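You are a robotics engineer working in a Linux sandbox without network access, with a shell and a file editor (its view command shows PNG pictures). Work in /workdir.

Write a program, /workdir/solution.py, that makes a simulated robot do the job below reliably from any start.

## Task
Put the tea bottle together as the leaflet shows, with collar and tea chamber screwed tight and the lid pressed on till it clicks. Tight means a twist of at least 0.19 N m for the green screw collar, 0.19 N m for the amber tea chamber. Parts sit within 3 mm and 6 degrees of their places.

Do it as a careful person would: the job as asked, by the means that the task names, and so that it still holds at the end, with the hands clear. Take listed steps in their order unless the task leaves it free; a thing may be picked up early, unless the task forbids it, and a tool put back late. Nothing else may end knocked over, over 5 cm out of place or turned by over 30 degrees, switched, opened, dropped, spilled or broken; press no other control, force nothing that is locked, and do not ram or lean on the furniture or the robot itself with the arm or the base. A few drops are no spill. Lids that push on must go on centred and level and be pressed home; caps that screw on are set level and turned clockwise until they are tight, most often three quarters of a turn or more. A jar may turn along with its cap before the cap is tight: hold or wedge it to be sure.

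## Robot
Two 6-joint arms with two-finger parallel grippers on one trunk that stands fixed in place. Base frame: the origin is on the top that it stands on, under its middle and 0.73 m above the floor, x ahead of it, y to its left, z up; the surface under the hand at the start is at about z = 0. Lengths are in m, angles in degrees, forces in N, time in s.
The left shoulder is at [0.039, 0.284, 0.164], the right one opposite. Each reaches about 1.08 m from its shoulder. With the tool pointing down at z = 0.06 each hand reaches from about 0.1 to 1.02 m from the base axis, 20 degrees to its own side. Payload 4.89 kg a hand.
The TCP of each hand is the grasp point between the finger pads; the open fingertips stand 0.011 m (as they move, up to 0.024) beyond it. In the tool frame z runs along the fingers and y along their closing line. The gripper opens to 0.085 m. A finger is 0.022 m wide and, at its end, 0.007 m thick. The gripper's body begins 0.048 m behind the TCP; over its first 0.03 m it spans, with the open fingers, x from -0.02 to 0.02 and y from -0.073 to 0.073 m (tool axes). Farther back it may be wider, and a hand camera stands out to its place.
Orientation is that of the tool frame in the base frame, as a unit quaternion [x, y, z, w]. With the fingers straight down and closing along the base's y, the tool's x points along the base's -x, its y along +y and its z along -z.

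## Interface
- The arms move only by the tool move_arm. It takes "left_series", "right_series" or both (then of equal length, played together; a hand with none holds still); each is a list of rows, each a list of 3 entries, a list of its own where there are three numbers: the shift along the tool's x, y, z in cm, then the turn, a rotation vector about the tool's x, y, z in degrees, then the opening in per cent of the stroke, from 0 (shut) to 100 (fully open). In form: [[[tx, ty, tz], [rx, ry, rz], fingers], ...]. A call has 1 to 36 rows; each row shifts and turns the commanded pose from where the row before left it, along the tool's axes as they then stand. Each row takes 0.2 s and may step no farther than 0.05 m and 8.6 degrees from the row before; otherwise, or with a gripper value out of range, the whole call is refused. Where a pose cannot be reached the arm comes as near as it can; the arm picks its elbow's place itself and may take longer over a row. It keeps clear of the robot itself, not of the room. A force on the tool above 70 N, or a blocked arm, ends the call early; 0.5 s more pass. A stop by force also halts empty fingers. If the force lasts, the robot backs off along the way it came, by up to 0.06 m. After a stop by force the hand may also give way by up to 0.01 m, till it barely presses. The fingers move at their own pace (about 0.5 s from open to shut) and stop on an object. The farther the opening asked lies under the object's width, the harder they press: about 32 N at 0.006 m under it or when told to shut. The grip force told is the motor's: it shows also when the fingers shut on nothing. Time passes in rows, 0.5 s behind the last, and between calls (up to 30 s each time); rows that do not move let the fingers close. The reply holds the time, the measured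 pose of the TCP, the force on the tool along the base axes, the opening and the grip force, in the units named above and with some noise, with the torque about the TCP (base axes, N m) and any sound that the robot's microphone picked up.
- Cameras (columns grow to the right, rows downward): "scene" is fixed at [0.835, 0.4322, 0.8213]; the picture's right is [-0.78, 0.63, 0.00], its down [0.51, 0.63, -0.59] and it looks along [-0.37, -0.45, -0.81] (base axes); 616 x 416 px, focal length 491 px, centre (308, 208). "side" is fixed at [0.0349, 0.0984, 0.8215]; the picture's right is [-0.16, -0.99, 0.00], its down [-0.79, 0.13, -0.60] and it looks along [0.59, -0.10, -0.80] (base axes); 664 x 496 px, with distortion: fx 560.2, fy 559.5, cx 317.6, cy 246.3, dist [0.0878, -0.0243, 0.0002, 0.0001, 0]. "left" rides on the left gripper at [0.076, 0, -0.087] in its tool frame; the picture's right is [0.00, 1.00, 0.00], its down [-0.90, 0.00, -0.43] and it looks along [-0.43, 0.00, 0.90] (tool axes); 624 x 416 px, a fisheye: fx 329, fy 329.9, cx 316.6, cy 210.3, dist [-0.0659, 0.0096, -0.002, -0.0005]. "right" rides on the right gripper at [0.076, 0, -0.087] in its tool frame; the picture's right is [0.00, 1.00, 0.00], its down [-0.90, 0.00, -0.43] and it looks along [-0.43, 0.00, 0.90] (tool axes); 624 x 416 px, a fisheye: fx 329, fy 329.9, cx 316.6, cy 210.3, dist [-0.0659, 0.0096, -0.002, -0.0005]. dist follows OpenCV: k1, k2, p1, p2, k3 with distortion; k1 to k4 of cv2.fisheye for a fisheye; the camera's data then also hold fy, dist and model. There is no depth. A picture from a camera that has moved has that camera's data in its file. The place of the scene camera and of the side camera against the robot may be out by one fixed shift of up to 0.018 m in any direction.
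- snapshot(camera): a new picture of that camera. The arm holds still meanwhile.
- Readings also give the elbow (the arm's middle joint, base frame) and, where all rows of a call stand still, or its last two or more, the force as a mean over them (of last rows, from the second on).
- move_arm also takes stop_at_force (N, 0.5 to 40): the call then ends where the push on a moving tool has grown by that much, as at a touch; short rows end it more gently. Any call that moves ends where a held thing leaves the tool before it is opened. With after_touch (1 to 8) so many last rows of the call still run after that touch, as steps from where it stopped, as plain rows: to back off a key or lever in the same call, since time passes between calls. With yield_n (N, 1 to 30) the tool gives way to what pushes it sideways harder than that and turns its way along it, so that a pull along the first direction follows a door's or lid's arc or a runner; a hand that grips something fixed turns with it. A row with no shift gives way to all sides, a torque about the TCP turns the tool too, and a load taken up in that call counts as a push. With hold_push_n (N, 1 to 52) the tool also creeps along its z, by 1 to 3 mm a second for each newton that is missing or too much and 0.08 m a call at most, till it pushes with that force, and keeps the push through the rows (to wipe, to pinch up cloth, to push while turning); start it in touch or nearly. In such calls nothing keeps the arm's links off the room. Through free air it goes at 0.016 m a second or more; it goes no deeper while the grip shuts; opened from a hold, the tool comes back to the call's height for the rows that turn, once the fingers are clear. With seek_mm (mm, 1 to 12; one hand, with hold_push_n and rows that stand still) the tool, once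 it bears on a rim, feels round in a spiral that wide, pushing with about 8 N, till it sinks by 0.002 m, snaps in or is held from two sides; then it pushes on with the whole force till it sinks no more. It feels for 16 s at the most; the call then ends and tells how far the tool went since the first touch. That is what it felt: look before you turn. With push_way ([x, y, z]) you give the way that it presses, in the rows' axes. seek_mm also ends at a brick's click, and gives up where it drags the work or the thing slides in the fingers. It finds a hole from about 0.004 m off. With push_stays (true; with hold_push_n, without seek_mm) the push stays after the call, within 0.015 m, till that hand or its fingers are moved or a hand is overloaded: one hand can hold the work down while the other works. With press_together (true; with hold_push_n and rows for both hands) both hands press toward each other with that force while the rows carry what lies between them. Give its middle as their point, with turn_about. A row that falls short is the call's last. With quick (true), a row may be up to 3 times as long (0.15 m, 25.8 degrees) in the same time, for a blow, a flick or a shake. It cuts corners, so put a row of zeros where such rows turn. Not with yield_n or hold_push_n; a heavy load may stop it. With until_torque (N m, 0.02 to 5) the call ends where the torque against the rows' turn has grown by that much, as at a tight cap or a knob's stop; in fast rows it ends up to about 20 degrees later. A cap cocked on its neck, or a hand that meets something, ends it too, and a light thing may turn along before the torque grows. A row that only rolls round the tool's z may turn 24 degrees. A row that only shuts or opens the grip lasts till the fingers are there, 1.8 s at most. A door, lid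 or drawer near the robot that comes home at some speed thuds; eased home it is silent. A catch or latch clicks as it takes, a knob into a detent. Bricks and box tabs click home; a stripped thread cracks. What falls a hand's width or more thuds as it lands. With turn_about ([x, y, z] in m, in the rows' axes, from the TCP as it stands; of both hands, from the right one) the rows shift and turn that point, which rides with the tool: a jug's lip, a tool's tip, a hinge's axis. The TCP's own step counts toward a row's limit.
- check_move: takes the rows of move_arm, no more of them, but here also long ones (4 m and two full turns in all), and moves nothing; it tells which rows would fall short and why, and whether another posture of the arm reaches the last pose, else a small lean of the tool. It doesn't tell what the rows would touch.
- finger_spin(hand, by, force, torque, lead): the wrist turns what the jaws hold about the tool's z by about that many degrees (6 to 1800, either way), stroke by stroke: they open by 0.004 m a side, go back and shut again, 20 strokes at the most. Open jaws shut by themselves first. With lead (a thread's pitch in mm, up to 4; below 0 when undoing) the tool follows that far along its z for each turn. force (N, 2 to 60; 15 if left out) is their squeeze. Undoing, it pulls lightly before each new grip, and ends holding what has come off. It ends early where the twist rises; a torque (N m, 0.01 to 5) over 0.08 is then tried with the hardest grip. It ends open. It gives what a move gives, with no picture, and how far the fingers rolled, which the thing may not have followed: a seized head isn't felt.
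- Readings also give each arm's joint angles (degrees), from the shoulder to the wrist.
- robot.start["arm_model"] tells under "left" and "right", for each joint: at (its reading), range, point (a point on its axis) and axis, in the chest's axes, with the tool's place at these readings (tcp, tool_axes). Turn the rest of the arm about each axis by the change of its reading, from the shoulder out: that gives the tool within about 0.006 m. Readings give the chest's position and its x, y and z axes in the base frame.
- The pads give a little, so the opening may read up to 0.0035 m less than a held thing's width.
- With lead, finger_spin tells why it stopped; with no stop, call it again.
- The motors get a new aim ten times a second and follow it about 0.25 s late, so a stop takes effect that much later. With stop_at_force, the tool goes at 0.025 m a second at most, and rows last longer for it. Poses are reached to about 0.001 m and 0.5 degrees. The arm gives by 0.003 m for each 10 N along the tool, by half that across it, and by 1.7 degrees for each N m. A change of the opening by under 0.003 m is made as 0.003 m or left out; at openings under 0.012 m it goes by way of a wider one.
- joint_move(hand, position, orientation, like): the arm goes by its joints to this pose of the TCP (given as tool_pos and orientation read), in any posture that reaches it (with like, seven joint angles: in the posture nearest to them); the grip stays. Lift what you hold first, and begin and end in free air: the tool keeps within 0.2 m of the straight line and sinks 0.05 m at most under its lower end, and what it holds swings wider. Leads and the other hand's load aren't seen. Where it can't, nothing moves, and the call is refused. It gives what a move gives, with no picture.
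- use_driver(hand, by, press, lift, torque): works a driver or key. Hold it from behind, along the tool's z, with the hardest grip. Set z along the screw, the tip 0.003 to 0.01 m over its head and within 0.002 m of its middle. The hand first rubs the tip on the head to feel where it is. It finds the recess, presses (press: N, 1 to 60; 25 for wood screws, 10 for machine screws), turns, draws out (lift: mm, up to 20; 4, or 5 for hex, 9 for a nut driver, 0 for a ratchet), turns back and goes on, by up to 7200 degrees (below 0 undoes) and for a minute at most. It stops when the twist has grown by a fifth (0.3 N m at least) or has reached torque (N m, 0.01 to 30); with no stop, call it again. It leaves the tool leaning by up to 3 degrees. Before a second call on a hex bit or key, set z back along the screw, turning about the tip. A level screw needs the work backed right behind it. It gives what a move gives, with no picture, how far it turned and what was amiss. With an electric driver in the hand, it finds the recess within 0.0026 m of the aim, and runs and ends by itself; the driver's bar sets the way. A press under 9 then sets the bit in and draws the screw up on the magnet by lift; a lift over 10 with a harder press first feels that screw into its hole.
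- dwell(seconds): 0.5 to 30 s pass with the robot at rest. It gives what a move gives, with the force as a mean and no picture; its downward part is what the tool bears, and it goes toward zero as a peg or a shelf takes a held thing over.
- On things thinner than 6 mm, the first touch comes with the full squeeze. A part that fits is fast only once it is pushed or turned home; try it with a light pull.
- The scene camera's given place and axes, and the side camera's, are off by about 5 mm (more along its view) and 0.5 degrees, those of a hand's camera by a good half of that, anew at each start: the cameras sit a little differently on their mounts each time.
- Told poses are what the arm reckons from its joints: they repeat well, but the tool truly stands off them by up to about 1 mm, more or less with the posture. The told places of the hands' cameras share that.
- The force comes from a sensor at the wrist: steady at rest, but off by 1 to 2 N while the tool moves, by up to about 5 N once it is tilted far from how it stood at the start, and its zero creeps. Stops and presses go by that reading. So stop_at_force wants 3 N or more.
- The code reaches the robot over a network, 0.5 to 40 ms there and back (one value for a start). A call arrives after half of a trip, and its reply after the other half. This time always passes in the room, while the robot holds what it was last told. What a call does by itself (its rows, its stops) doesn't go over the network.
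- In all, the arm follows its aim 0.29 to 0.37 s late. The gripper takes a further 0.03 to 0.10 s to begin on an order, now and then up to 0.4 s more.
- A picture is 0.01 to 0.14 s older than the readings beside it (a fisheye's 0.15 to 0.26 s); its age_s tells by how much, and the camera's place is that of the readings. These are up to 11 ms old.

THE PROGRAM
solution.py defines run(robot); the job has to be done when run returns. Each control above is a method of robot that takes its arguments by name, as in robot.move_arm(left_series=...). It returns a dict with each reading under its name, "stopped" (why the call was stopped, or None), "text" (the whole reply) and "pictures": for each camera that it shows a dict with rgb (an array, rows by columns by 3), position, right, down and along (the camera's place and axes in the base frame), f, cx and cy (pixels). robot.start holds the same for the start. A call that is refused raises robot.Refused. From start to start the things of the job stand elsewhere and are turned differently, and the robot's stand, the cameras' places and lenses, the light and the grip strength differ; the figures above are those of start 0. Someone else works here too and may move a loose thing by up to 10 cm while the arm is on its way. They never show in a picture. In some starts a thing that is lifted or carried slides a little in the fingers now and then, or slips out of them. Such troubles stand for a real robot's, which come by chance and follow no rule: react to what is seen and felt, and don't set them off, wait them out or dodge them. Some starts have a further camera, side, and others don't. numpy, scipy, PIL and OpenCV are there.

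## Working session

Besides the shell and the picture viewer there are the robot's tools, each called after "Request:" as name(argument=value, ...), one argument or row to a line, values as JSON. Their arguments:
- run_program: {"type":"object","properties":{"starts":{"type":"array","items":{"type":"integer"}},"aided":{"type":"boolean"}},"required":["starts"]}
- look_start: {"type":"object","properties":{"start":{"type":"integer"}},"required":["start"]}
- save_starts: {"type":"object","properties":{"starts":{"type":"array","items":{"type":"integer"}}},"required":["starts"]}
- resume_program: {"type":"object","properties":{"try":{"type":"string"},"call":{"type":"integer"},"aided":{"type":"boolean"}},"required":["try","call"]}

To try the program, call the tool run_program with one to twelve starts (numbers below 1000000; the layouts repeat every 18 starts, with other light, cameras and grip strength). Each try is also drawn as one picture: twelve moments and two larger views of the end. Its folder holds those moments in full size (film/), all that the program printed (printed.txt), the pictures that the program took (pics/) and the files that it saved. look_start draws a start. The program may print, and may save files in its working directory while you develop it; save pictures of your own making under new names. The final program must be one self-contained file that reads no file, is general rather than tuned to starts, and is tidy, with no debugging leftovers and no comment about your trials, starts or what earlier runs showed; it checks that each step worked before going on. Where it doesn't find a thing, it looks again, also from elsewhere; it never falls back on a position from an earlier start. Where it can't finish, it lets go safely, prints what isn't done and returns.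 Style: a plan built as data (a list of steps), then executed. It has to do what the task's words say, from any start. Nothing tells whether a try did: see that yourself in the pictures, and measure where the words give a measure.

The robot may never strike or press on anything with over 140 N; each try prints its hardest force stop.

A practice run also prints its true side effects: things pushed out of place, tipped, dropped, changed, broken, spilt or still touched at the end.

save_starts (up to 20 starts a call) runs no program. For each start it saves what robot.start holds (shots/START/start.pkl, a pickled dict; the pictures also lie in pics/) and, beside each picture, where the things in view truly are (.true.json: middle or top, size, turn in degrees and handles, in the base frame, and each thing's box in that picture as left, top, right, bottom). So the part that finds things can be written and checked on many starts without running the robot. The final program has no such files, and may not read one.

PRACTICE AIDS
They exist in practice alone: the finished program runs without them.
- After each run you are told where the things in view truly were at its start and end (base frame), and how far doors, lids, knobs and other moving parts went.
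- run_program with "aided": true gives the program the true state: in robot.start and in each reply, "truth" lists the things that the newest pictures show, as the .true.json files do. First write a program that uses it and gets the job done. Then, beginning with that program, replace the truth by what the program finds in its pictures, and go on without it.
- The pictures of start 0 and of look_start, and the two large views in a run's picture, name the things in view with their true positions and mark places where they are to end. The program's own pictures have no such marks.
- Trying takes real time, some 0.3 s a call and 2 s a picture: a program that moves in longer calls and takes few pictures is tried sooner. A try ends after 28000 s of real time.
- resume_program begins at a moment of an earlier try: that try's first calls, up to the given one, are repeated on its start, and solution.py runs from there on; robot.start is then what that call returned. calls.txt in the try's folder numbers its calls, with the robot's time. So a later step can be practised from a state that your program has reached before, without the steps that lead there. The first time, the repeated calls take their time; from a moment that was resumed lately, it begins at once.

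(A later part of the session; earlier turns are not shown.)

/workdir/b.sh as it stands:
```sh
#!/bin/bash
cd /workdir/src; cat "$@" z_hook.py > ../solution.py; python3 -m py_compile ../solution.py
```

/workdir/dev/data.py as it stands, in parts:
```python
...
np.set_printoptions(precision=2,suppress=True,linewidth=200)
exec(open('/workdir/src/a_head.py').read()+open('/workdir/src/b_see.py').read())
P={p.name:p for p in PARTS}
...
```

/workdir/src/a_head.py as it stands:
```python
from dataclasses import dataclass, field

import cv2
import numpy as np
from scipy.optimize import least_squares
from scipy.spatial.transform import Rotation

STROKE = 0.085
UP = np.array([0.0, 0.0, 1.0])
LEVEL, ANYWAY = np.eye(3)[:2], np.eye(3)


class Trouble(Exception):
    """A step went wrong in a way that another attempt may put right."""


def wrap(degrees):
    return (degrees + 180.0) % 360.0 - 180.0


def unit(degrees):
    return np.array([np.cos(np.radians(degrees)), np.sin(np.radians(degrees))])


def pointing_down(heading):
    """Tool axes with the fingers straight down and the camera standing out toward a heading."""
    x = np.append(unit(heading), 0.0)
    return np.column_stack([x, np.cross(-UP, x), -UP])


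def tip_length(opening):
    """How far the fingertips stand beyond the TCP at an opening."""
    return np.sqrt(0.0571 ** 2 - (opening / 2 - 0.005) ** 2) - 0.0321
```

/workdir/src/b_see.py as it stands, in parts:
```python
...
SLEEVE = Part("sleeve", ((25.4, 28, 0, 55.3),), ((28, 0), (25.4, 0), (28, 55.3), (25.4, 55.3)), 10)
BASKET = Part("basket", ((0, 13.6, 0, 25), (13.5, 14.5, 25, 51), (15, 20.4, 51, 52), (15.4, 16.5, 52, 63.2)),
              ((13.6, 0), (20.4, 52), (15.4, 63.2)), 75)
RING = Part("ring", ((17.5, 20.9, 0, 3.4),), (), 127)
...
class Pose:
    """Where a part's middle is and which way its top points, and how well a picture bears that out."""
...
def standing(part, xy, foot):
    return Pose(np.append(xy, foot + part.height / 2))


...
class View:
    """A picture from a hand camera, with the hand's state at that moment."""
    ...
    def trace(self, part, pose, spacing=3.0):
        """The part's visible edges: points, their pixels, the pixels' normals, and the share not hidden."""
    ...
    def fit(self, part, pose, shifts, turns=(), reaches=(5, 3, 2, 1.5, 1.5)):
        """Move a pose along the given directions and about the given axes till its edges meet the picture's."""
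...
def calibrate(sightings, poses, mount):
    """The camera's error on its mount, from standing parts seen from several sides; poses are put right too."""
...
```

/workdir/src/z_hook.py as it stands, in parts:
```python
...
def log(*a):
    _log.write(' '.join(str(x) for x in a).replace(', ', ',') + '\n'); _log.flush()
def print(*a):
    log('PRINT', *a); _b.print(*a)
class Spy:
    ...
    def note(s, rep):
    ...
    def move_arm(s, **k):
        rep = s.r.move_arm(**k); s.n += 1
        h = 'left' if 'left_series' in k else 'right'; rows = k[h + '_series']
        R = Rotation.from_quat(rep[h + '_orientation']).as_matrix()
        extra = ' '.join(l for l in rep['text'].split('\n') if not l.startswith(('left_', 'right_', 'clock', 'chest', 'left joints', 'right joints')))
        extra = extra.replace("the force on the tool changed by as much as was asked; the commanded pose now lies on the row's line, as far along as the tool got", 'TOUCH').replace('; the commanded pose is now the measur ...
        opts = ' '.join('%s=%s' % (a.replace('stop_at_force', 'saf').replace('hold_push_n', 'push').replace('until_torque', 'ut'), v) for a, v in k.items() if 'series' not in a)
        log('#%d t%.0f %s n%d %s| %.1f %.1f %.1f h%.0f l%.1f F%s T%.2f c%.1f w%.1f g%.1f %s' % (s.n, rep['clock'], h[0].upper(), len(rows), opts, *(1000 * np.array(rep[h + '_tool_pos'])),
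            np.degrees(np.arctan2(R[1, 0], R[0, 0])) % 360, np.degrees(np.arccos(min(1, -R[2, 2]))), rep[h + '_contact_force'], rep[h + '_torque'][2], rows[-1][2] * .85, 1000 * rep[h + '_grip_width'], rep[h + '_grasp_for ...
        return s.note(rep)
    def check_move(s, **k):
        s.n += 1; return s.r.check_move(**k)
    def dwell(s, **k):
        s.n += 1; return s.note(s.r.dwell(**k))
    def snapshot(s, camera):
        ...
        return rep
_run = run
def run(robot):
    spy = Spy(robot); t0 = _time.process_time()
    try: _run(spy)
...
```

View /workdir/v/a.png

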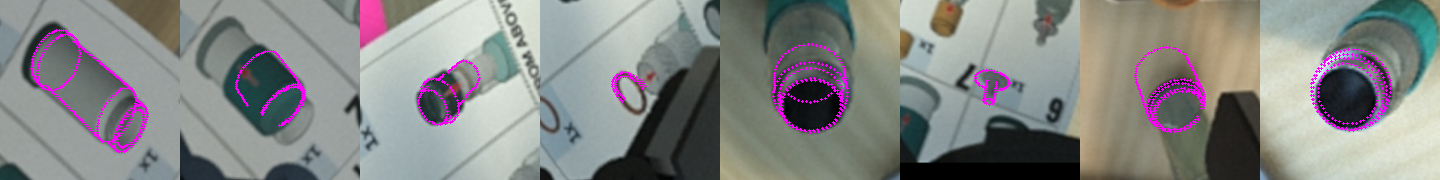

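```bash
cd /workdir/src && python3 - <<'E'
s=open('a_head.py').read()
s=s.replace('''def pointing_down(heading):
    """Tool axes with the fingers straight down and the camera standing out toward a heading."""
    x = np.append(unit(heading), 0.0)
    return np.column_stack([x, np.cross(-UP, x), -UP])
''','''def tool_axes(heading, pitch=0.0):
    """Fingers down and the camera standing out toward a heading; a pitch over zero swings the camera up."""
    x = np.append(unit(heading), 0.0)
    return np.column_stack([x, np.cross(-UP, x), -UP]) @ Rotation.from_euler("y", pitch, degrees=True).as_matrix()
''')
open('a_head.py','w').write(s)
E
cat > c_hand.py <<'E'


# ---------------------------------------------------------------- moving

class Hand:
    """One arm with its gripper and camera. The fingers always close along a level line."""

    def __init__(self, robot, side):
        self.robot, self.side = robot, side
        self.sign = 1 if side == "left" else -1
        model = robot.start["arm_model"][side]
        self.base = np.array(model["point"][0][:2]) + robot.start["chest position"][:2]
        self.wrist_offset = abs(np.subtract(model["tcp"], model["point"][0]) @ model["axis"][1])
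        self.roll_sign = np.sign(model["axis"][-1][2])
        self.opening = STROKE
        self.mount = np.zeros(6)
        self.read(robot.start)

    def read(self, reply):
        def get(name):
            return reply[f"{self.side}_{name}"]

        self.pos = np.array(get("tool_pos"))
        self.rot = Rotation.from_quat(get("orientation")).as_matrix()
        self.force, self.twist = np.array(get("contact_force")), get("torque")[2]
        self.width, self.squeeze = get("grip_width"), get("grasp_force")
        self.stopped, self.text = reply["stopped"], reply["text"]
        rough = self.neutral(self.pos) + self.roll_sign * get("joint angles")[-1]
        self.heading = rough + wrap(np.degrees(np.arctan2(self.rot[1, 1], self.rot[0, 1])) + 90.0 - rough)
        self.pitch = np.degrees(np.arctan2(self.rot[2, 0], -self.rot[2, 2]))

    def neutral(self, place):
        """The heading that has the wrist's roll in the middle of its range at a place."""
        dx, dy = place[:2] - self.base
        aside = np.arcsin(min(1.0, self.wrist_offset / np.hypot(dx, dy)))
        return 180.0 + np.degrees(np.arctan2(dy, dx) + self.sign * aside)

    def row(self, shift=(0, 0, 0), turn=(0, 0, 0)):
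        return [[100.0 * v for v in shift], [float(v) for v in turn], float(100.0 * self.opening / STROKE)]

    def play(self, rows, **options):
        for first in range(0, len(rows), 36):
            self.read(self.robot.move_arm(**{f"{self.side}_series": rows[first:first + 36]}, **options))
            if self.stopped:
                break

    def rows_through(self, stations):
        """One row to each (place, heading, pitch) in turn."""
        rows, pos, rot = [], self.pos, self.rot
        for place, heading, pitch in stations:
            following = tool_axes(heading, pitch)
            rows.append(self.row(rot.T @ (place - pos), Rotation.from_matrix(rot.T @ following).as_rotvec(degrees=True)))
            pos, rot = place, following
        return rows

    def move(self, place, heading=None, pitch=None, pace=0.04, **options):
        """A straight, eased move."""
        begin = np.array([*self.pos, self.heading, self.pitch])
        end = np.array([*place, self.heading if heading is None else heading, self.pitch if pitch is None else pitch])
        count = max(np.linalg.norm((end - begin)[:3]) / pace, np.linalg.norm((end - begin)[3:]) / 7.5)
        weights = [0.4] + [1.0] * int(np.ceil(count)) + [0.4] if count > 1 else [1.0]
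        stations = begin + np.outer(np.cumsum(weights) / sum(weights), end - begin)
        self.play(self.rows_through([(station[:3], *station[3:]) for station in stations]), **options)

    def rise(self, height, pace=0.04):
        self.move([*self.pos[:2], height], pace=pace)

    def feel(self, step, force):
        """Go slowly by a step, stopping at a touch; tells whether it touched."""
        count = max(1, int(np.ceil(np.linalg.norm(step) / 0.005)))
        self.play([self.row(self.rot.T @ step / count)] * count, stop_at_force=force)
        return bool(self.stopped)

    def sink(self, height, force):
        return self.feel(UP * (height - self.pos[2]), force)

    def settle(self, xy, tolerance=0.0003):
        """Bring the TCP exactly over a place. The joints stick on tiny moves, so each try takes a run-up."""
        for _ in range(6):
            miss = np.append(xy - self.pos[:2], 0.0)
            if np.linalg.norm(miss) < tolerance:
                return
            run_up = np.append(0.002 * unit(self.neutral(self.pos) + 90), 0.004)
            self.play([self.row(self.rot.T @ run_up), self.row(), self.row(self.rot.T @ (0.7 * miss - run_up))])

    def reaches(self, stations):
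        """Whether the hand can go through each (place, heading, pitch) in turn."""
        place, heading, pitch = stations[0]
        begin, end = np.array([*self.pos, self.heading, self.pitch]), np.array([*place, heading, pitch])
        between = [(station[:3], *station[3:]) for station in np.linspace(begin, end, 5)[1:-1]]
        rows = self.rows_through(between + list(stations))
        return "short" not in self.robot.check_move(**{f"{self.side}_series": rows})["text"]

    def grip(self, opening):
        self.opening = float(np.clip(opening, 0.0, STROKE))
        self.play([self.row()] * 3)

    def roll(self, degrees, step=20.0, **options):
        """Turn about the tool's z; more than zero is clockwise from above."""
        count = int(np.ceil(abs(degrees) / step))
        self.play([self.row(turn=(0, 0, degrees / count))] * count, **options)

    def push(self, newtons, rows=8, **options):
        self.play([self.row()] * rows, hold_push_n=newtons, **options)

    def look(self):
        """A picture, taken once the arm has come to rest."""
        self.read(self.robot.dwell(seconds=0.5))
        picture = self.robot.snapshot(camera=self.side)["pictures"][self.side]
        return View(picture, self.pos, self.rot, self.width, self.mount)
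E
python3 - <<'E'
import sys; sys.path.insert(0,'/workdir/dev')
exec(open('/workdir/src/a_head.py').read())
R=tool_axes(180,30); print(R, np.degrees(np.arctan2(R[1,1],R[0,1]))+90, np.degrees(np.arctan2(R[2,0],-R[2,2])))
E
python3 - <<'E'
s=open('/workdir/src/z_hook.py').read()
s=s.replace("s.n += 1; return s.note(s.r.dwell(**k))","s.n += 1; rep = s.r.dwell(**k)\n        if 'heard' in rep['text'] or 'left the' in rep['text']: log('#%d dwell' % s.n, [l for l in rep['text'].split('\\n') if 'heard' in l or 'left the' in l])\n        return s.note(rep)")
s=s.replace("np.degrees(np.arctan2(R[1, 0], R[0, 0])) % 360","(np.degrees(np.arctan2(R[1, 1], R[0, 1])) + 90) % 360")
s=s.replace("_run = run\n","_run = run\nif len(__import__('os').sched_getaffinity(0)) > 0: cv2.setNumThreads(1)\n")
open('/workdir/src/z_hook.py','w').write(s)
E
cat > x3.py <<'E'


def run(robot):
    def T(n): return np.array(robot.T(n)['centre'])
    for s in ('left', 'right'): robot.snapshot(camera=s)
    h = Hand(robot, 'left' if T('ring')[1] > 0 else 'right')
    r = T('ring'); n0 = h.neutral(r)
    h.move([*r[:2], 0.25], n0, 0); views = [h.look()]
    for d in (-120, 120, 0):
        h.move([*r[:2], 0.115], n0 + d, 0); views.append(h.look())
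    poses = {RING: Pose(np.array([*r[:2], 0.0213])), BASKET: standing(BASKET, T('basket')[:2], 0.007), SLEEVE: standing(SLEEVE, T('sleeve')[:2], 0.007)}
    sight = [(v, p) for v in views for p in poses if v.trace(p, poses[p])[3] > 0.8]
    for k in range(2): h.mount = calibrate(sight, poses, h.mount)
    home = poses[RING].middle.copy(); log('mount', h.mount, 'ring', home)
    def see(tag, guess=None):
        robot.tag = tag; v = h.look(); g = T('ring') if guess is None else guess
        p = v.fit(RING, Pose(g.copy()), ANYWAY, LEVEL, (8, 6, 4, 3, 2, 1.5, 1.5))
        log('SEE', tag, 'tool', np.round((p.middle - h.pos) @ h.rot * 1000, 1), 'home', np.round((p.middle - home) @ h.rot * 1000, 1), 'tilt %.1f sc %.2f' % (p.tilt, p.score), 'w', h.width, 'gf', h.squeeze, 'true', T('ring'), robot.T('ring')['tilt'])
        return p
    for w in (0.0412, 0.0406, 0.040, 0.0394, 0.0388, 0.038):
        log('=====', w)
        h.opening = 0.052; h.move([*home[:2], 0.062], n0, 0)
        p = see('over')
        if p.tilt > 6 or abs(p.middle[2] - home[2]) > 0.003: break
        h.move([*home[:2], 0.0213 - 0.007 + tip_length(0.041)]); h.settle(home[:2], 0.0002); see('down')
        z = h.pos[2]
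        h.grip(w); see('grip')
        h.play([h.row((0, 0, -0.002))] * 4); p = see('lift8')
        if p.middle[2] > home[2] + 0.004:
            h.play([h.row((0, 0, -0.01))] * 3); p = see('lift38'); robot.dwell(seconds=5); p = see('wait')
            if p.middle[2] > home[2] + 0.02:
                off = p.middle - h.pos
                h.move([*(home - off)[:2], home[2] - off[2] + 0.007]); h.settle((home - off)[:2]); h.sink(home[2] - off[2] + 0.001, 3); see('back')
        h.grip(0.052)
E
../b.sh a_head.py b_see.py c_hand.py x3.py
```

```text
[[-8.66025404e-01  1.22464680e-16 -5.00000000e-01]
 [ 1.06057524e-16  1.00000000e+00  6.12323400e-17]
 [ 5.00000000e-01  0.00000000e+00 -8.66025404e-01]] 180.0 29.999999999999996
```

```bash
cd /workdir && ls && ls src dev runs && cat b.sh lg.sh && wc -l src/*
```

```text
__pycache__
b.sh
dev
lg.sh
pics
runs
shots
solution.py
src
start0
summ.py
v
dev:
acc.py
col.py
data.py
e1.py
e2.py
e3.py
e4.py
e5.py
e6.py
e7.py
e8.py
e9.py
fmt.sh
lib0.py
mounts.pkl
prof.py
prof2.py
sheet.py
show.sh
srch.pkl
srch.py
srch2.py
srch3.py

runs:
002_start0
002_start3
003_start0
003_start3
004_start0
005_start0
006_start0
007_start0
007_start1
007_start2
008_start0
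008_start1
009_start6
010_start6
011_start6
012_start6
013_start6
014_start6
015_start3
016_start3
017_start0
018_start100
018_start101
018_start102
018_start103
018_start104
018_start105
018_start106
018_start107

src:
a_head.py
b_see.py
c_hand.py
x1.py
x2.py
x3.py
z_hook.py
#!/bin/bash
cd /workdir/src; cat "$@" z_hook.py > ../solution.py; python3 -m py_compile ../solution.py
#!/bin/bash
# lg.sh run from-pattern to-pattern [cols]
sed -n "/$2/,/$3/p" /workdir/runs/$1/log.txt | grep -v 'snap ' | grep -v '     ~\|     err' | sed 's/ F\[/ [/; s/ tilt 0//; s/the torque grew by the amount asked/TORQUE/' | awk '/^     /{printf " %s", substr($0,6,200); next}{printf "\n%s",$0}' | cut -c1-${4:-200}
   33 src/a_head.py
  282 src/b_see.py
  110 src/c_hand.py
  110 src/x1.py
   29 src/x2.py
   34 src/x3.py
   64 src/z_hook.py
  662 total
```

```bash
cd /workdir && cat src/a_head.py src/b_see.py
```

```text
from dataclasses import dataclass, field

import cv2
import numpy as np
from scipy.optimize import least_squares
from scipy.spatial.transform import Rotation

STROKE = 0.085
UP = np.array([0.0, 0.0, 1.0])
LEVEL, ANYWAY = np.eye(3)[:2], np.eye(3)


class Trouble(Exception):
    """A step went wrong in a way that another attempt may put right."""


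def wrap(degrees):
    return (degrees + 180.0) % 360.0 - 180.0


def unit(degrees):
    return np.array([np.cos(np.radians(degrees)), np.sin(np.radians(degrees))])


def tool_axes(heading, pitch=0.0):
    """Fingers down and the camera standing out toward a heading; a pitch over zero swings the camera up."""
    x = np.append(unit(heading), 0.0)
    return np.column_stack([x, np.cross(-UP, x), -UP]) @ Rotation.from_euler("y", pitch, degrees=True).as_matrix()


def tip_length(opening):
    """How far the fingertips stand beyond the TCP at an opening."""
    return np.sqrt(0.0571 ** 2 - (opening / 2 - 0.005) ** 2) - 0.0321


# ---------------------------------------------------------------- the parts

@dataclass(frozen=True, eq=False)
class Part:
    """A solid of revolution. Sizes are in mm, heights from the part's own foot."""
    name: str
    tubes: tuple            # (inner radius, outer radius, from, to) of its walls
    edges: tuple            # (radius, height) of the circles that show in a picture
    seat: float             # height of its foot in the finished bottle
    clear: bool = False

    @property
    def height(self):
        return max(tube[3] for tube in self.tubes) / 1000

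    @property
    def radius(self):
        return max(tube[1] for tube in self.tubes) / 1000


BODY = Part("body", ((0, 27.8, 0, 10.5), (22, 24.5, 10.5, 104.5), (16.6, 20.9, 112, 125)),
            ((27.8, 0), (27.8, 10.5), (24.5, 104.5), (20.9, 125), (16.6, 125)), 0, clear=True)
SLEEVE = Part("sleeve", ((25.4, 28, 0, 55.3),), ((28, 0), (25.4, 0), (28, 55.3), (25.4, 55.3)), 10)
BASKET = Part("basket", ((0, 13.6, 0, 25), (13.5, 14.5, 25, 51), (15, 20.4, 51, 52), (15.4, 16.5, 52, 63.2)),
              ((13.6, 0), (20.4, 52), (15.4, 63.2)), 75)
RING = Part("ring", ((17.5, 20.9, 0, 3.4),), (), 127)
COLLAR = Part("collar", ((22, 25.5, 0, 28), (19.8, 20.9, 28, 42)),
              ((25.5, 0), (22, 0), (25.5, 28), (22.1, 30.1), (20.9, 42), (19.8, 42)), 113)
DISC = Part("disc", ((0, 18.6, 0, 1.1), (0, 5.2, 1.1, 30.5)), ((18.6, 1.1), (5.2, 30.5)), 141)
CHAMBER = Part("chamber", ((23, 26, 0, 51.6), (20.4, 22.6, 51.6, 59.8)),
               ((26, 0), (23, 0), (26, 51.6), (22.6, 51.6), (22.6, 59.8), (20.4, 59.8)), 141)
LID = Part("lid", ((23.5, 26.9, 0, 13.5), (0, 25, 13.5, 15.9)),
           ((26.9, 0), (23.5, 0), (26.9, 13.5), (25, 15.9), (21.1, 15.9)), 193)
PARTS = (BODY, SLEEVE, BASKET, RING, COLLAR, DISC, CHAMBER, LID)


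@dataclass
class Pose:
    """Where a part's middle is and which way its top points, and how well a picture bears that out."""
    middle: np.ndarray
    axis: np.ndarray = field(default_factory=UP.copy)
    score: float = 0.0

    @property
    def xy(self):
        return self.middle[:2]

    @property
    def tilt(self):
        return np.degrees(np.arccos(np.clip(self.axis[2], -1, 1)))

    def frame(self):
        side = np.cross(self.axis, [1.0, 0, 0] if abs(self.axis[0]) < 0.8 else [0, 1.0, 0])
        side /= np.linalg.norm(side)
        return np.column_stack([side, np.cross(self.axis, side), self.axis])


def standing(part, xy, foot):
    return Pose(np.append(xy, foot + part.height / 2))


def hidden_by_itself(part, points, eye):
    """Which points (mm, in the part's frame) have one of its walls between them and the eye."""
    rays = eye - points
    rays /= np.linalg.norm(rays, axis=1, keepdims=True)
    hidden = np.zeros(len(points), bool)
    rise = np.where(abs(rays[:, 2]) < 1e-6, 1e-6, rays[:, 2])
    nearest = -(points[:, :2] * rays[:, :2]).sum(1) / np.maximum((rays[:, :2] ** 2).sum(1), 1e-9)
    for inner, outer, low, high in part.tubes[:1] if part.clear else part.tubes:
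        ends = (np.array([[low + 0.1], [high - 0.1]]) - points[:, 2]) / rise
        enter, leave = np.maximum(ends.min(0), 0.0), ends.max(0)
        radii = [np.hypot(*(points[:, :2] + rays[:, :2] * t[:, None]).T)
                 for t in (enter, leave, np.clip(nearest, enter, leave))]
        hidden |= (leave > enter) & (radii[2] < outer - 0.1) & (np.maximum(radii[0], radii[1]) > inner + 0.1)
    return hidden


def outline(part, pose, eye, spacing=3.0):
    """Points and tangents (base frame) along the edges of a part that can be seen from the eye."""
    frame = pose.frame()
    foot = pose.middle - pose.axis * part.height / 2
    eye = frame.T @ (eye - foot) * 1000
    points, tangents, labels = [], [], []

    def circle(radius, height):
        angle = np.linspace(0, 2 * np.pi, int(2 * np.pi * radius / spacing), endpoint=False)
        cos, sin = np.cos(angle), np.sin(angle)
        return np.column_stack([radius * cos, radius * sin, 0 * cos + height]), np.column_stack([-sin, cos, 0 * cos])

    if part is RING:
        inner, outer, _, thickness = part.tubes[0]
        core, along = circle((inner + outer) / 2, thickness / 2)
        across = np.cross(along, eye - core)
        across *= thickness / 2 / np.linalg.norm(across, axis=1, keepdims=True)
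        return foot + np.vstack([core + across, core - across]) @ frame.T / 1000, np.vstack([along, along]) @ frame.T
    for radius, height in part.edges:
        spots, along = circle(radius, height)
        points.append(spots)
        tangents.append(along)
    away = np.hypot(*eye[:2])
    for _, radius, low, high in part.tubes:
        if away > radius and high - low > 5:
            heights = np.arange(low + spacing / 2, high, spacing)
            for angle in np.arctan2(eye[1], eye[0]) + np.array([1, -1]) * np.arccos(radius / away):
                points.append([[radius * np.cos(angle), radius * np.sin(angle), z] for z in heights])
                tangents.append(np.tile(UP, (len(heights), 1)))
    points, tangents = np.vstack(points), np.vstack(tangents)
    seen = ~hidden_by_itself(part, points, eye)
    return foot + points[seen] @ frame.T / 1000, tangents[seen] @ frame.T


# ---------------------------------------------------------------- seeing

class View:
    """A picture from a hand camera, with the hand's state at that moment."""

    def __init__(self, picture, tool_pos, tool_rot, width, mount):
        self.picture, self.tool_pos, self.tool_rot, self.width = picture, tool_pos, tool_rot, width
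        self.image = np.sqrt(cv2.GaussianBlur(picture["rgb"].astype(np.float32), (0, 0), 0.6) / 255 + 0.02)
        self.remount(mount)
        across, down = (cv2.Sobel(self.image, cv2.CV_32F, *order, scale=1 / 8) for order in ((1, 0), (0, 1)))
        xx, yy, xy = (across ** 2).sum(2), (down ** 2).sum(2), (across * down).sum(2)
        slope = np.sqrt(xx + yy) + 1e-6
        self.grain = np.dstack([xx - yy, 2 * xy]) / (slope * (slope + 0.03))[..., None]

    def remount(self, mount):
        """Correct the camera's told place by a shift and a turn in its own axes."""
        axes = np.column_stack([self.picture[name] for name in ("right", "down", "along")])
        self.eye = np.array(self.picture["position"]) + axes @ mount[:3]
        self.axes = axes @ Rotation.from_rotvec(mount[3:]).as_matrix()

    def project(self, points):
        picture = self.picture
        x, y, z = ((points - self.eye) @ self.axes).T
        radial = np.maximum(np.hypot(x, y), 1e-9)
        angle = np.minimum(np.arctan2(radial, z), 1.4)
        scale = angle * np.polyval([*picture["dist"][::-1], 1.0], angle ** 2) / radial
        return np.column_stack([picture["f"] * scale * x + picture["cx"], picture["fy"] * scale * y + picture["cy"]])

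    def shows(self, points):
        """Which points lie in the picture and not behind the gripper."""
        pixels = self.project(points)
        rows, columns = self.image.shape[:2]
        shown = (pixels > 3).all(1) & (pixels < [columns - 4, rows - 4]).all(1)
        shown &= np.hypot(*(pixels - [self.picture["cx"], self.picture["cy"]]).T) < 0.95 * self.picture["f"]
        eye = (self.eye - self.tool_pos) @ self.tool_rot
        rays = (points - self.tool_pos) @ self.tool_rot - eye
        tip, half = tip_length(self.width), self.width / 2
        for face in (0.012, 0.0, -0.012):
            reach = (face - eye[0]) / np.minimum(rays[:, 0], -1e-6)
            _, y, z = (eye + rays * reach[:, None]).T
            outer = np.minimum(half + 0.011 + 0.6 * np.maximum(tip - 0.015 - z, 0), 0.078)
            inner = half - 0.0012 - np.maximum(tip - 0.04 - z, 0)
            shown &= ~((reach < 1) & (z < tip + 0.0015) & (((abs(y) > inner) & (abs(y) < outer)) | (z < -0.045)))
        return shown

    def trace(self, part, pose, spacing=3.0):
        """The part's visible edges: points, their pixels, the pixels' normals, and the share not hidden."""
        points, tangents = outline(part, pose, self.eye, spacing)
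        shown = self.shows(points)
        points, tangents = points[shown], tangents[shown]
        pixels = self.project(points)
        along = self.project(points + 0.0005 * tangents) - pixels
        normals = along[:, ::-1] * [1, -1] / np.maximum(np.linalg.norm(along, axis=1, keepdims=True), 1e-9)
        return points, pixels, normals, shown.mean()

    def sample(self, pixels):
        pixels = pixels.astype(np.float32)
        return cv2.remap(self.image, pixels[..., 0], pixels[..., 1], cv2.INTER_CUBIC, borderMode=cv2.BORDER_REPLICATE)

    def nearest_edges(self, pixels, normals, reach):
        """For each pixel, how far along its normal the picture's edge lies, and how strong that is (0 to 1)."""
        offsets = np.arange(-reach - 1.0, reach + 1.01, 0.5)
        colours = self.sample(pixels[:, None] + normals[:, None] * offsets[:, None])
        slope = np.linalg.norm(colours[:, 2:] - colours[:, :-2], axis=2)
        before, here, after = slope[:, :-2], slope[:, 1:-1], slope[:, 2:]
        offsets = offsets[2:-2]
        merit = ((here >= before) & (here > after)) * here / (here + 0.03) * np.exp(-0.5 * (offsets / reach) ** 2)
        best = np.arange(len(pixels)), merit.argmax(1)
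        before, here, after = before[best], here[best], after[best]
        between = 0.25 * (after - before) / np.maximum(2 * here - before - after, 1e-6)
        return offsets[best[1]] + np.clip(between, -0.25, 0.25), (merit[best] > 0) * here / (here + 0.03)

    def fit(self, part, pose, shifts, turns=(), reaches=(5, 3, 2, 1.5, 1.5)):
        """Move a pose along the given directions and about the given axes till its edges meet the picture's."""
        pose = Pose(pose.middle.copy(), pose.axis.copy())
        shifts, turns = np.reshape(shifts, (-1, 3)), np.reshape(turns, (-1, 3)) / part.radius
        for reach in reaches:
            points, pixels, normals, share = self.trace(part, pose, 2.0)
            if len(points) < 20:
                return pose
            gaps, strength = self.nearest_edges(pixels, normals, reach)
            motions = [*shifts, *(np.cross(turn, points - pose.middle) for turn in turns)]
            slopes = np.column_stack([((self.project(points + 1e-4 * motion) - pixels) * normals).sum(1) / 1e-4
                                      for motion in motions])
            step = np.zeros(len(motions))
            for _ in range(4):
                weights = strength ** 2 / (1 + ((gaps - slopes @ step) / (0.3 * reach)) ** 2)
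                weighted = slopes.T * weights
                step = np.linalg.solve(weighted @ slopes + 1e4 * np.eye(len(step)), weighted @ gaps)
            pose.middle += step[:len(shifts)] @ shifts
            pose.axis = Rotation.from_rotvec(step[len(shifts):] @ turns).apply(pose.axis)
        pose.score = np.mean(strength * np.exp(-0.5 * ((gaps - slopes @ step) / 0.7) ** 2))
        return pose

    def pixels_per_metre(self, place):
        return self.picture["f"] / np.linalg.norm(place - self.eye)

    def support(self, grain, pixels, normals):
        """How well the picture's edges run along the model's, for each row of pixels."""
        pixels = pixels.astype(np.float32)
        found = cv2.remap(grain, pixels[..., 0], pixels[..., 1], cv2.INTER_LINEAR)
        wanted = np.column_stack([normals[:, 0] ** 2 - normals[:, 1] ** 2, 2 * normals[:, 0] * normals[:, 1]])
        return found.reshape(len(found), -1) @ wanted.ravel() / len(normals)

    def colour(self, pose, pixels):
        """Redness, blueness and brightness against the surroundings, just inside a part's outline."""
        hull = cv2.convexHull(pixels.astype(np.float32))[:, 0]
        inward = pixels.mean(0) - hull
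        inward *= 0.0017 * self.pixels_per_metre(pose.middle) / np.linalg.norm(inward, axis=1, keepdims=True)
        inside, outside = np.median(2 * np.log(np.maximum(self.sample(np.stack([hull + inward, hull - 3 * inward])), 0.1)), 1)
        return np.array([inside[0] - inside[1], inside[2] - inside[1], inside[1] - outside[1]])

    def candidates(self, part, rests, centre, reach, count):
        """The poses with the best edge support on a grid round a centre; rests are (height of middle, axis)."""
        cell, step = 0.03, 0.0015
        fine = np.arange(-cell / 2, cell / 2, step)
        shifts = np.stack(np.meshgrid(fine, fine), -1).reshape(-1, 2)
        blur = 0.5 * step * self.pixels_per_metre(np.append(centre, rests[0][0]))
        grain = cv2.GaussianBlur(self.grain, (0, 0), max(0.5, blur))
        coarse = cell * np.arange(-round(reach / cell), round(reach / cell) + 1)
        cells = centre + np.stack(np.meshgrid(coarse, coarse), -1).reshape(-1, 2)
        cells = cells[np.linalg.norm(cells - centre, axis=1) < reach + cell / 2]
        found = []
        for height, axis in rests:
            middles = np.column_stack([cells, np.full(len(cells), height)])
            for middle in middles[self.shows(middles) | (reach < 0.05)]:
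                points, pixels, normals, share = self.trace(part, Pose(middle, axis), 5.0)
                if share < 0.4:
                    continue
                slopes = np.stack([(self.project(points + 0.001 * way) - pixels).ravel() / 0.001 for way in LEVEL])
                support = self.support(grain, (pixels.ravel() + shifts @ slopes).reshape(len(shifts), -1, 2), normals)
                found.append(Pose(middle + np.append(shifts[support.argmax()], 0), axis, support.max() * share ** 0.5))
        return sorted(found, key=lambda pose: -pose.score)[:count]


def calibrate(sightings, poses, mount):
    """The camera's error on its mount, from standing parts seen from several sides; poses are put right too."""
    parts = list(poses)
    size = 6 + 2 * len(parts)
    doubt = np.array([0.003] * 3 + [0.006] * 3)
    mount = mount.copy()
    for reach in (5, 4, 3, 2, 2, 1.5, 1.5):
        slopes, gaps, strength = [], [], []
        for view, part in sightings:
            view.remount(mount)
            points, pixels, normals, _ = view.trace(part, poses[part], 2.0)
            if len(points) < 20:
                continue
            motions = [*-view.axes.T, *(np.cross(points - view.eye, axis) for axis in view.axes.T), *np.eye(3)[:2]]
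            column = 6 + 2 * parts.index(part)
            block = np.zeros((len(points), size))
            block[:, [*range(6), column, column + 1]] = np.column_stack(
                [((view.project(points + 1e-4 * motion) - pixels) * normals).sum(1) / 1e-4 for motion in motions])
            found = view.nearest_edges(pixels, normals, reach)
            for gathered, more in zip((slopes, gaps, strength), (block, *found)):
                gathered.append(more)
        slopes, gaps, strength = np.vstack(slopes), np.concatenate(gaps), np.concatenate(strength)
        prior = np.append(doubt ** -2, np.full(size - 6, 1e3))
        step = np.zeros(size)
        for _ in range(4):
            weighted = slopes.T * strength ** 2 / (1 + ((gaps - slopes @ step) / (0.3 * reach)) ** 2)
            step = np.linalg.solve(weighted @ slopes + np.diag(prior),
                                   weighted @ gaps - prior * np.append(mount, np.zeros(size - 6)))
        mount += step[:6]
        for part, shift in zip(parts, step[6:].reshape(-1, 2)):
            poses[part].middle[:2] += shift
    for view, _ in sightings:
        view.remount(mount)
    return mount
```

```bash
cd /workdir && cat src/c_hand.py src/x3.py src/z_hook.py
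```

```text
# ---------------------------------------------------------------- moving

class Hand:
    """One arm with its gripper and camera. The fingers always close along a level line."""

    def __init__(self, robot, side):
        self.robot, self.side = robot, side
        self.sign = 1 if side == "left" else -1
        model = robot.start["arm_model"][side]
        self.base = np.array(model["point"][0][:2]) + robot.start["chest position"][:2]
        self.wrist_offset = abs(np.subtract(model["tcp"], model["point"][0]) @ model["axis"][1])
        self.roll_sign = np.sign(model["axis"][-1][2])
        self.opening = STROKE
        self.mount = np.zeros(6)
        self.read(robot.start)

    def read(self, reply):
        def get(name):
            return reply[f"{self.side}_{name}"]

        self.pos = np.array(get("tool_pos"))
        self.rot = Rotation.from_quat(get("orientation")).as_matrix()
        self.force, self.twist = np.array(get("contact_force")), get("torque")[2]
        self.width, self.squeeze = get("grip_width"), get("grasp_force")
        self.stopped, self.text = reply["stopped"], reply["text"]
        rough = self.neutral(self.pos) + self.roll_sign * get("joint angles")[-1]
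        self.heading = rough + wrap(np.degrees(np.arctan2(self.rot[1, 1], self.rot[0, 1])) + 90.0 - rough)
        self.pitch = np.degrees(np.arctan2(self.rot[2, 0], -self.rot[2, 2]))

    def neutral(self, place):
        """The heading that has the wrist's roll in the middle of its range at a place."""
        dx, dy = place[:2] - self.base
        aside = np.arcsin(min(1.0, self.wrist_offset / np.hypot(dx, dy)))
        return 180.0 + np.degrees(np.arctan2(dy, dx) + self.sign * aside)

    def row(self, shift=(0, 0, 0), turn=(0, 0, 0)):
        return [[100.0 * v for v in shift], [float(v) for v in turn], float(100.0 * self.opening / STROKE)]

    def play(self, rows, **options):
        for first in range(0, len(rows), 36):
            self.read(self.robot.move_arm(**{f"{self.side}_series": rows[first:first + 36]}, **options))
            if self.stopped:
                break

    def rows_through(self, stations):
        """One row to each (place, heading, pitch) in turn."""
        rows, pos, rot = [], self.pos, self.rot
        for place, heading, pitch in stations:
            following = tool_axes(heading, pitch)
            rows.append(self.row(rot.T @ (place - pos), Rotation.from_matrix(rot.T @ following).as_rotvec(degrees=True)))
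            pos, rot = place, following
        return rows

    def move(self, place, heading=None, pitch=None, pace=0.04, **options):
        """A straight, eased move."""
        begin = np.array([*self.pos, self.heading, self.pitch])
        end = np.array([*place, self.heading if heading is None else heading, self.pitch if pitch is None else pitch])
        count = max(np.linalg.norm((end - begin)[:3]) / pace, np.linalg.norm((end - begin)[3:]) / 7.5)
        weights = [0.4] + [1.0] * int(np.ceil(count)) + [0.4] if count > 1 else [1.0]
        stations = begin + np.outer(np.cumsum(weights) / sum(weights), end - begin)
        self.play(self.rows_through([(station[:3], *station[3:]) for station in stations]), **options)

    def rise(self, height, pace=0.04):
        self.move([*self.pos[:2], height], pace=pace)

    def feel(self, step, force):
        """Go slowly by a step, stopping at a touch; tells whether it touched."""
        count = max(1, int(np.ceil(np.linalg.norm(step) / 0.005)))
        self.play([self.row(self.rot.T @ step / count)] * count, stop_at_force=force)
        return bool(self.stopped)

    def sink(self, height, force):
        return self.feel(UP * (height - self.pos[2]), force)

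    def settle(self, xy, tolerance=0.0003):
        """Bring the TCP exactly over a place. The joints stick on tiny moves, so each try takes a run-up."""
        for _ in range(6):
            miss = np.append(xy - self.pos[:2], 0.0)
            if np.linalg.norm(miss) < tolerance:
                return
            run_up = np.append(0.002 * unit(self.neutral(self.pos) + 90), 0.004)
            self.play([self.row(self.rot.T @ run_up), self.row(), self.row(self.rot.T @ (0.7 * miss - run_up))])

    def reaches(self, stations):
        """Whether the hand can go through each (place, heading, pitch) in turn."""
        place, heading, pitch = stations[0]
        begin, end = np.array([*self.pos, self.heading, self.pitch]), np.array([*place, heading, pitch])
        between = [(station[:3], *station[3:]) for station in np.linspace(begin, end, 5)[1:-1]]
        rows = self.rows_through(between + list(stations))
        return "short" not in self.robot.check_move(**{f"{self.side}_series": rows})["text"]

    def grip(self, opening):
        self.opening = float(np.clip(opening, 0.0, STROKE))
        self.play([self.row()] * 3)

    def roll(self, degrees, step=20.0, **options):
        """Turn about the tool's z; more than zero is clockwise from above."""
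        count = int(np.ceil(abs(degrees) / step))
        self.play([self.row(turn=(0, 0, degrees / count))] * count, **options)

    def push(self, newtons, rows=8, **options):
        self.play([self.row()] * rows, hold_push_n=newtons, **options)

    def look(self):
        """A picture, taken once the arm has come to rest."""
        self.read(self.robot.dwell(seconds=0.5))
        picture = self.robot.snapshot(camera=self.side)["pictures"][self.side]
        return View(picture, self.pos, self.rot, self.width, self.mount)


def run(robot):
    def T(n): return np.array(robot.T(n)['centre'])
    for s in ('left', 'right'): robot.snapshot(camera=s)
    h = Hand(robot, 'left' if T('ring')[1] > 0 else 'right')
    r = T('ring'); n0 = h.neutral(r)
    h.move([*r[:2], 0.25], n0, 0); views = [h.look()]
    for d in (-120, 120, 0):
        h.move([*r[:2], 0.115], n0 + d, 0); views.append(h.look())
    poses = {RING: Pose(np.array([*r[:2], 0.0213])), BASKET: standing(BASKET, T('basket')[:2], 0.007), SLEEVE: standing(SLEEVE, T('sleeve')[:2], 0.007)}
    sight = [(v, p) for v in views for p in poses if v.trace(p, poses[p])[3] > 0.8]
    for k in range(2): h.mount = calibrate(sight, poses, h.mount)
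    home = poses[RING].middle.copy(); log('mount', h.mount, 'ring', home)
    def see(tag, guess=None):
        robot.tag = tag; v = h.look(); g = T('ring') if guess is None else guess
        p = v.fit(RING, Pose(g.copy()), ANYWAY, LEVEL, (8, 6, 4, 3, 2, 1.5, 1.5))
        log('SEE', tag, 'tool', np.round((p.middle - h.pos) @ h.rot * 1000, 1), 'home', np.round((p.middle - home) @ h.rot * 1000, 1), 'tilt %.1f sc %.2f' % (p.tilt, p.score), 'w', h.width, 'gf', h.squeeze, 'true', T('ring'), robot.T('ring')['tilt'])
        return p
    for w in (0.0412, 0.0406, 0.040, 0.0394, 0.0388, 0.038):
        log('=====', w)
        h.opening = 0.052; h.move([*home[:2], 0.062], n0, 0)
        p = see('over')
        if p.tilt > 6 or abs(p.middle[2] - home[2]) > 0.003: break
        h.move([*home[:2], 0.0213 - 0.007 + tip_length(0.041)]); h.settle(home[:2], 0.0002); see('down')
        z = h.pos[2]
        h.grip(w); see('grip')
        h.play([h.row((0, 0, -0.002))] * 4); p = see('lift8')
        if p.middle[2] > home[2] + 0.004:
            h.play([h.row((0, 0, -0.01))] * 3); p = see('lift38'); robot.dwell(seconds=5); p = see('wait')
            if p.middle[2] > home[2] + 0.02:
                off = p.middle - h.pos
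                h.move([*(home - off)[:2], home[2] - off[2] + 0.007]); h.settle((home - off)[:2]); h.sink(home[2] - off[2] + 0.001, 3); see('back')
        h.grip(0.052)


# ======== development harness ========
import pickle as _pk, builtins as _b, traceback as _tb, time as _time
np.set_printoptions(precision=4, suppress=True, linewidth=200)
_log = open('log.txt', 'w')
def log(*a):
    _log.write(' '.join(str(x) for x in a).replace(', ', ',') + '\n'); _log.flush()
def print(*a):
    log('PRINT', *a); _b.print(*a)
class Spy:
    def __init__(s, robot):
        s.r = robot; s.start = robot.start; s.Refused = robot.Refused; s.truth = {}; s.shots = []; s.last = robot.start; s.n = 0; s.tag = ''
        s.note(robot.start)
    def note(s, rep):
        if 'left_tool_pos' in rep: s.last = rep
        for t in rep.get('truth') or []:
            n = t['name'].split()[-1] if 'tray' not in t['name'] else t['name'].split()[0]
            if 'tilt' not in t: continue
            o = s.truth.get(n)
            if n != 'leaflet' and o and (np.abs(np.subtract(o['centre'], t['centre'])).max() > 0.0015 or abs(o['tilt'] - t['tilt']) > 1):
                log('     ~', n, t['centre'], 'tilt', t['tilt'], 'yaw', t['yaw']); s.shown = True
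                s.truth[n] = t
            elif o: o['now'] = t
            else: s.truth[n] = t
            s.truth[n]['now'] = {k: v for k, v in t.items() if k != 'now'}
        return rep
    def T(s, n): return s.truth[n]['now']
    def move_arm(s, **k):
        rep = s.r.move_arm(**k); s.n += 1
        h = 'left' if 'left_series' in k else 'right'; rows = k[h + '_series']
        R = Rotation.from_quat(rep[h + '_orientation']).as_matrix()
        extra = ' '.join(l for l in rep['text'].split('\n') if not l.startswith(('left_', 'right_', 'clock', 'chest', 'left joints', 'right joints')))
        extra = extra.replace("the force on the tool changed by as much as was asked; the commanded pose now lies on the row's line, as far along as the tool got", 'TOUCH').replace('; the commanded pose is now the measured one', '').replace('stopped in row ', 'r').replace(' (left hand)', '').replace(' (right hand)', '')
        opts = ' '.join('%s=%s' % (a.replace('stop_at_force', 'saf').replace('hold_push_n', 'push').replace('until_torque', 'ut'), v) for a, v in k.items() if 'series' not in a)
        log('#%d t%.0f %s n%d %s| %.1f %.1f %.1f h%.0f l%.1f F%s T%.2f c%.1f w%.1f g%.1f %s' % (s.n, rep['clock'], h[0].upper(), len(rows), opts, *(1000 * np.array(rep[h + '_tool_pos'])),
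            (np.degrees(np.arctan2(R[1, 1], R[0, 1])) + 90) % 360, np.degrees(np.arccos(min(1, -R[2, 2]))), rep[h + '_contact_force'], rep[h + '_torque'][2], rows[-1][2] * .85, 1000 * rep[h + '_grip_width'], rep[h + '_grasp_force'], extra[:300]))
        return s.note(rep)
    def check_move(s, **k):
        s.n += 1; return s.r.check_move(**k)
    def dwell(s, **k):
        s.n += 1; rep = s.r.dwell(**k)
        if 'heard' in rep['text'] or 'left the' in rep['text']: log('#%d dwell' % s.n, [l for l in rep['text'].split('\n') if 'heard' in l or 'left the' in l])
        return s.note(rep)
    def snapshot(s, camera):
        rep = s.note(s.r.snapshot(camera=camera)); s.n += 1
        pic = dict(rep['pictures'][camera]); pic['cam'] = camera; pic['tag'] = s.tag; pic['n'] = s.n
        pic['truth'] = {n: t['now'] for n, t in s.truth.items()}
        pic['seen'] = [t['name'].split()[-1] for t in rep.get('truth') or []]
        if camera in ('left', 'right'):
            pic['tool'] = (np.array(s.last[camera + '_tool_pos']), Rotation.from_quat(s.last[camera + '_orientation']).as_matrix()); pic['width'] = s.last[camera + '_grip_width']
        pic['png'] = cv2.imencode('.png', pic.pop('rgb'))[1]
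        s.shots.append(pic); log('#%d snap %s [%d] %s' % (s.n, camera, len(s.shots) - 1, s.tag))
        return rep
_run = run
if len(__import__('os').sched_getaffinity(0)) > 0: cv2.setNumThreads(1)
def run(robot):
    spy = Spy(robot); t0 = _time.process_time()
    try: _run(spy)
    except Exception:
        log(_tb.format_exc()); _b.print('EXC', _tb.format_exc()[-300:])
    finally:
        log('cpu %.0f' % (_time.process_time() - t0))
        _pk.dump(spy.shots, open('shots.pkl', 'wb'))
```

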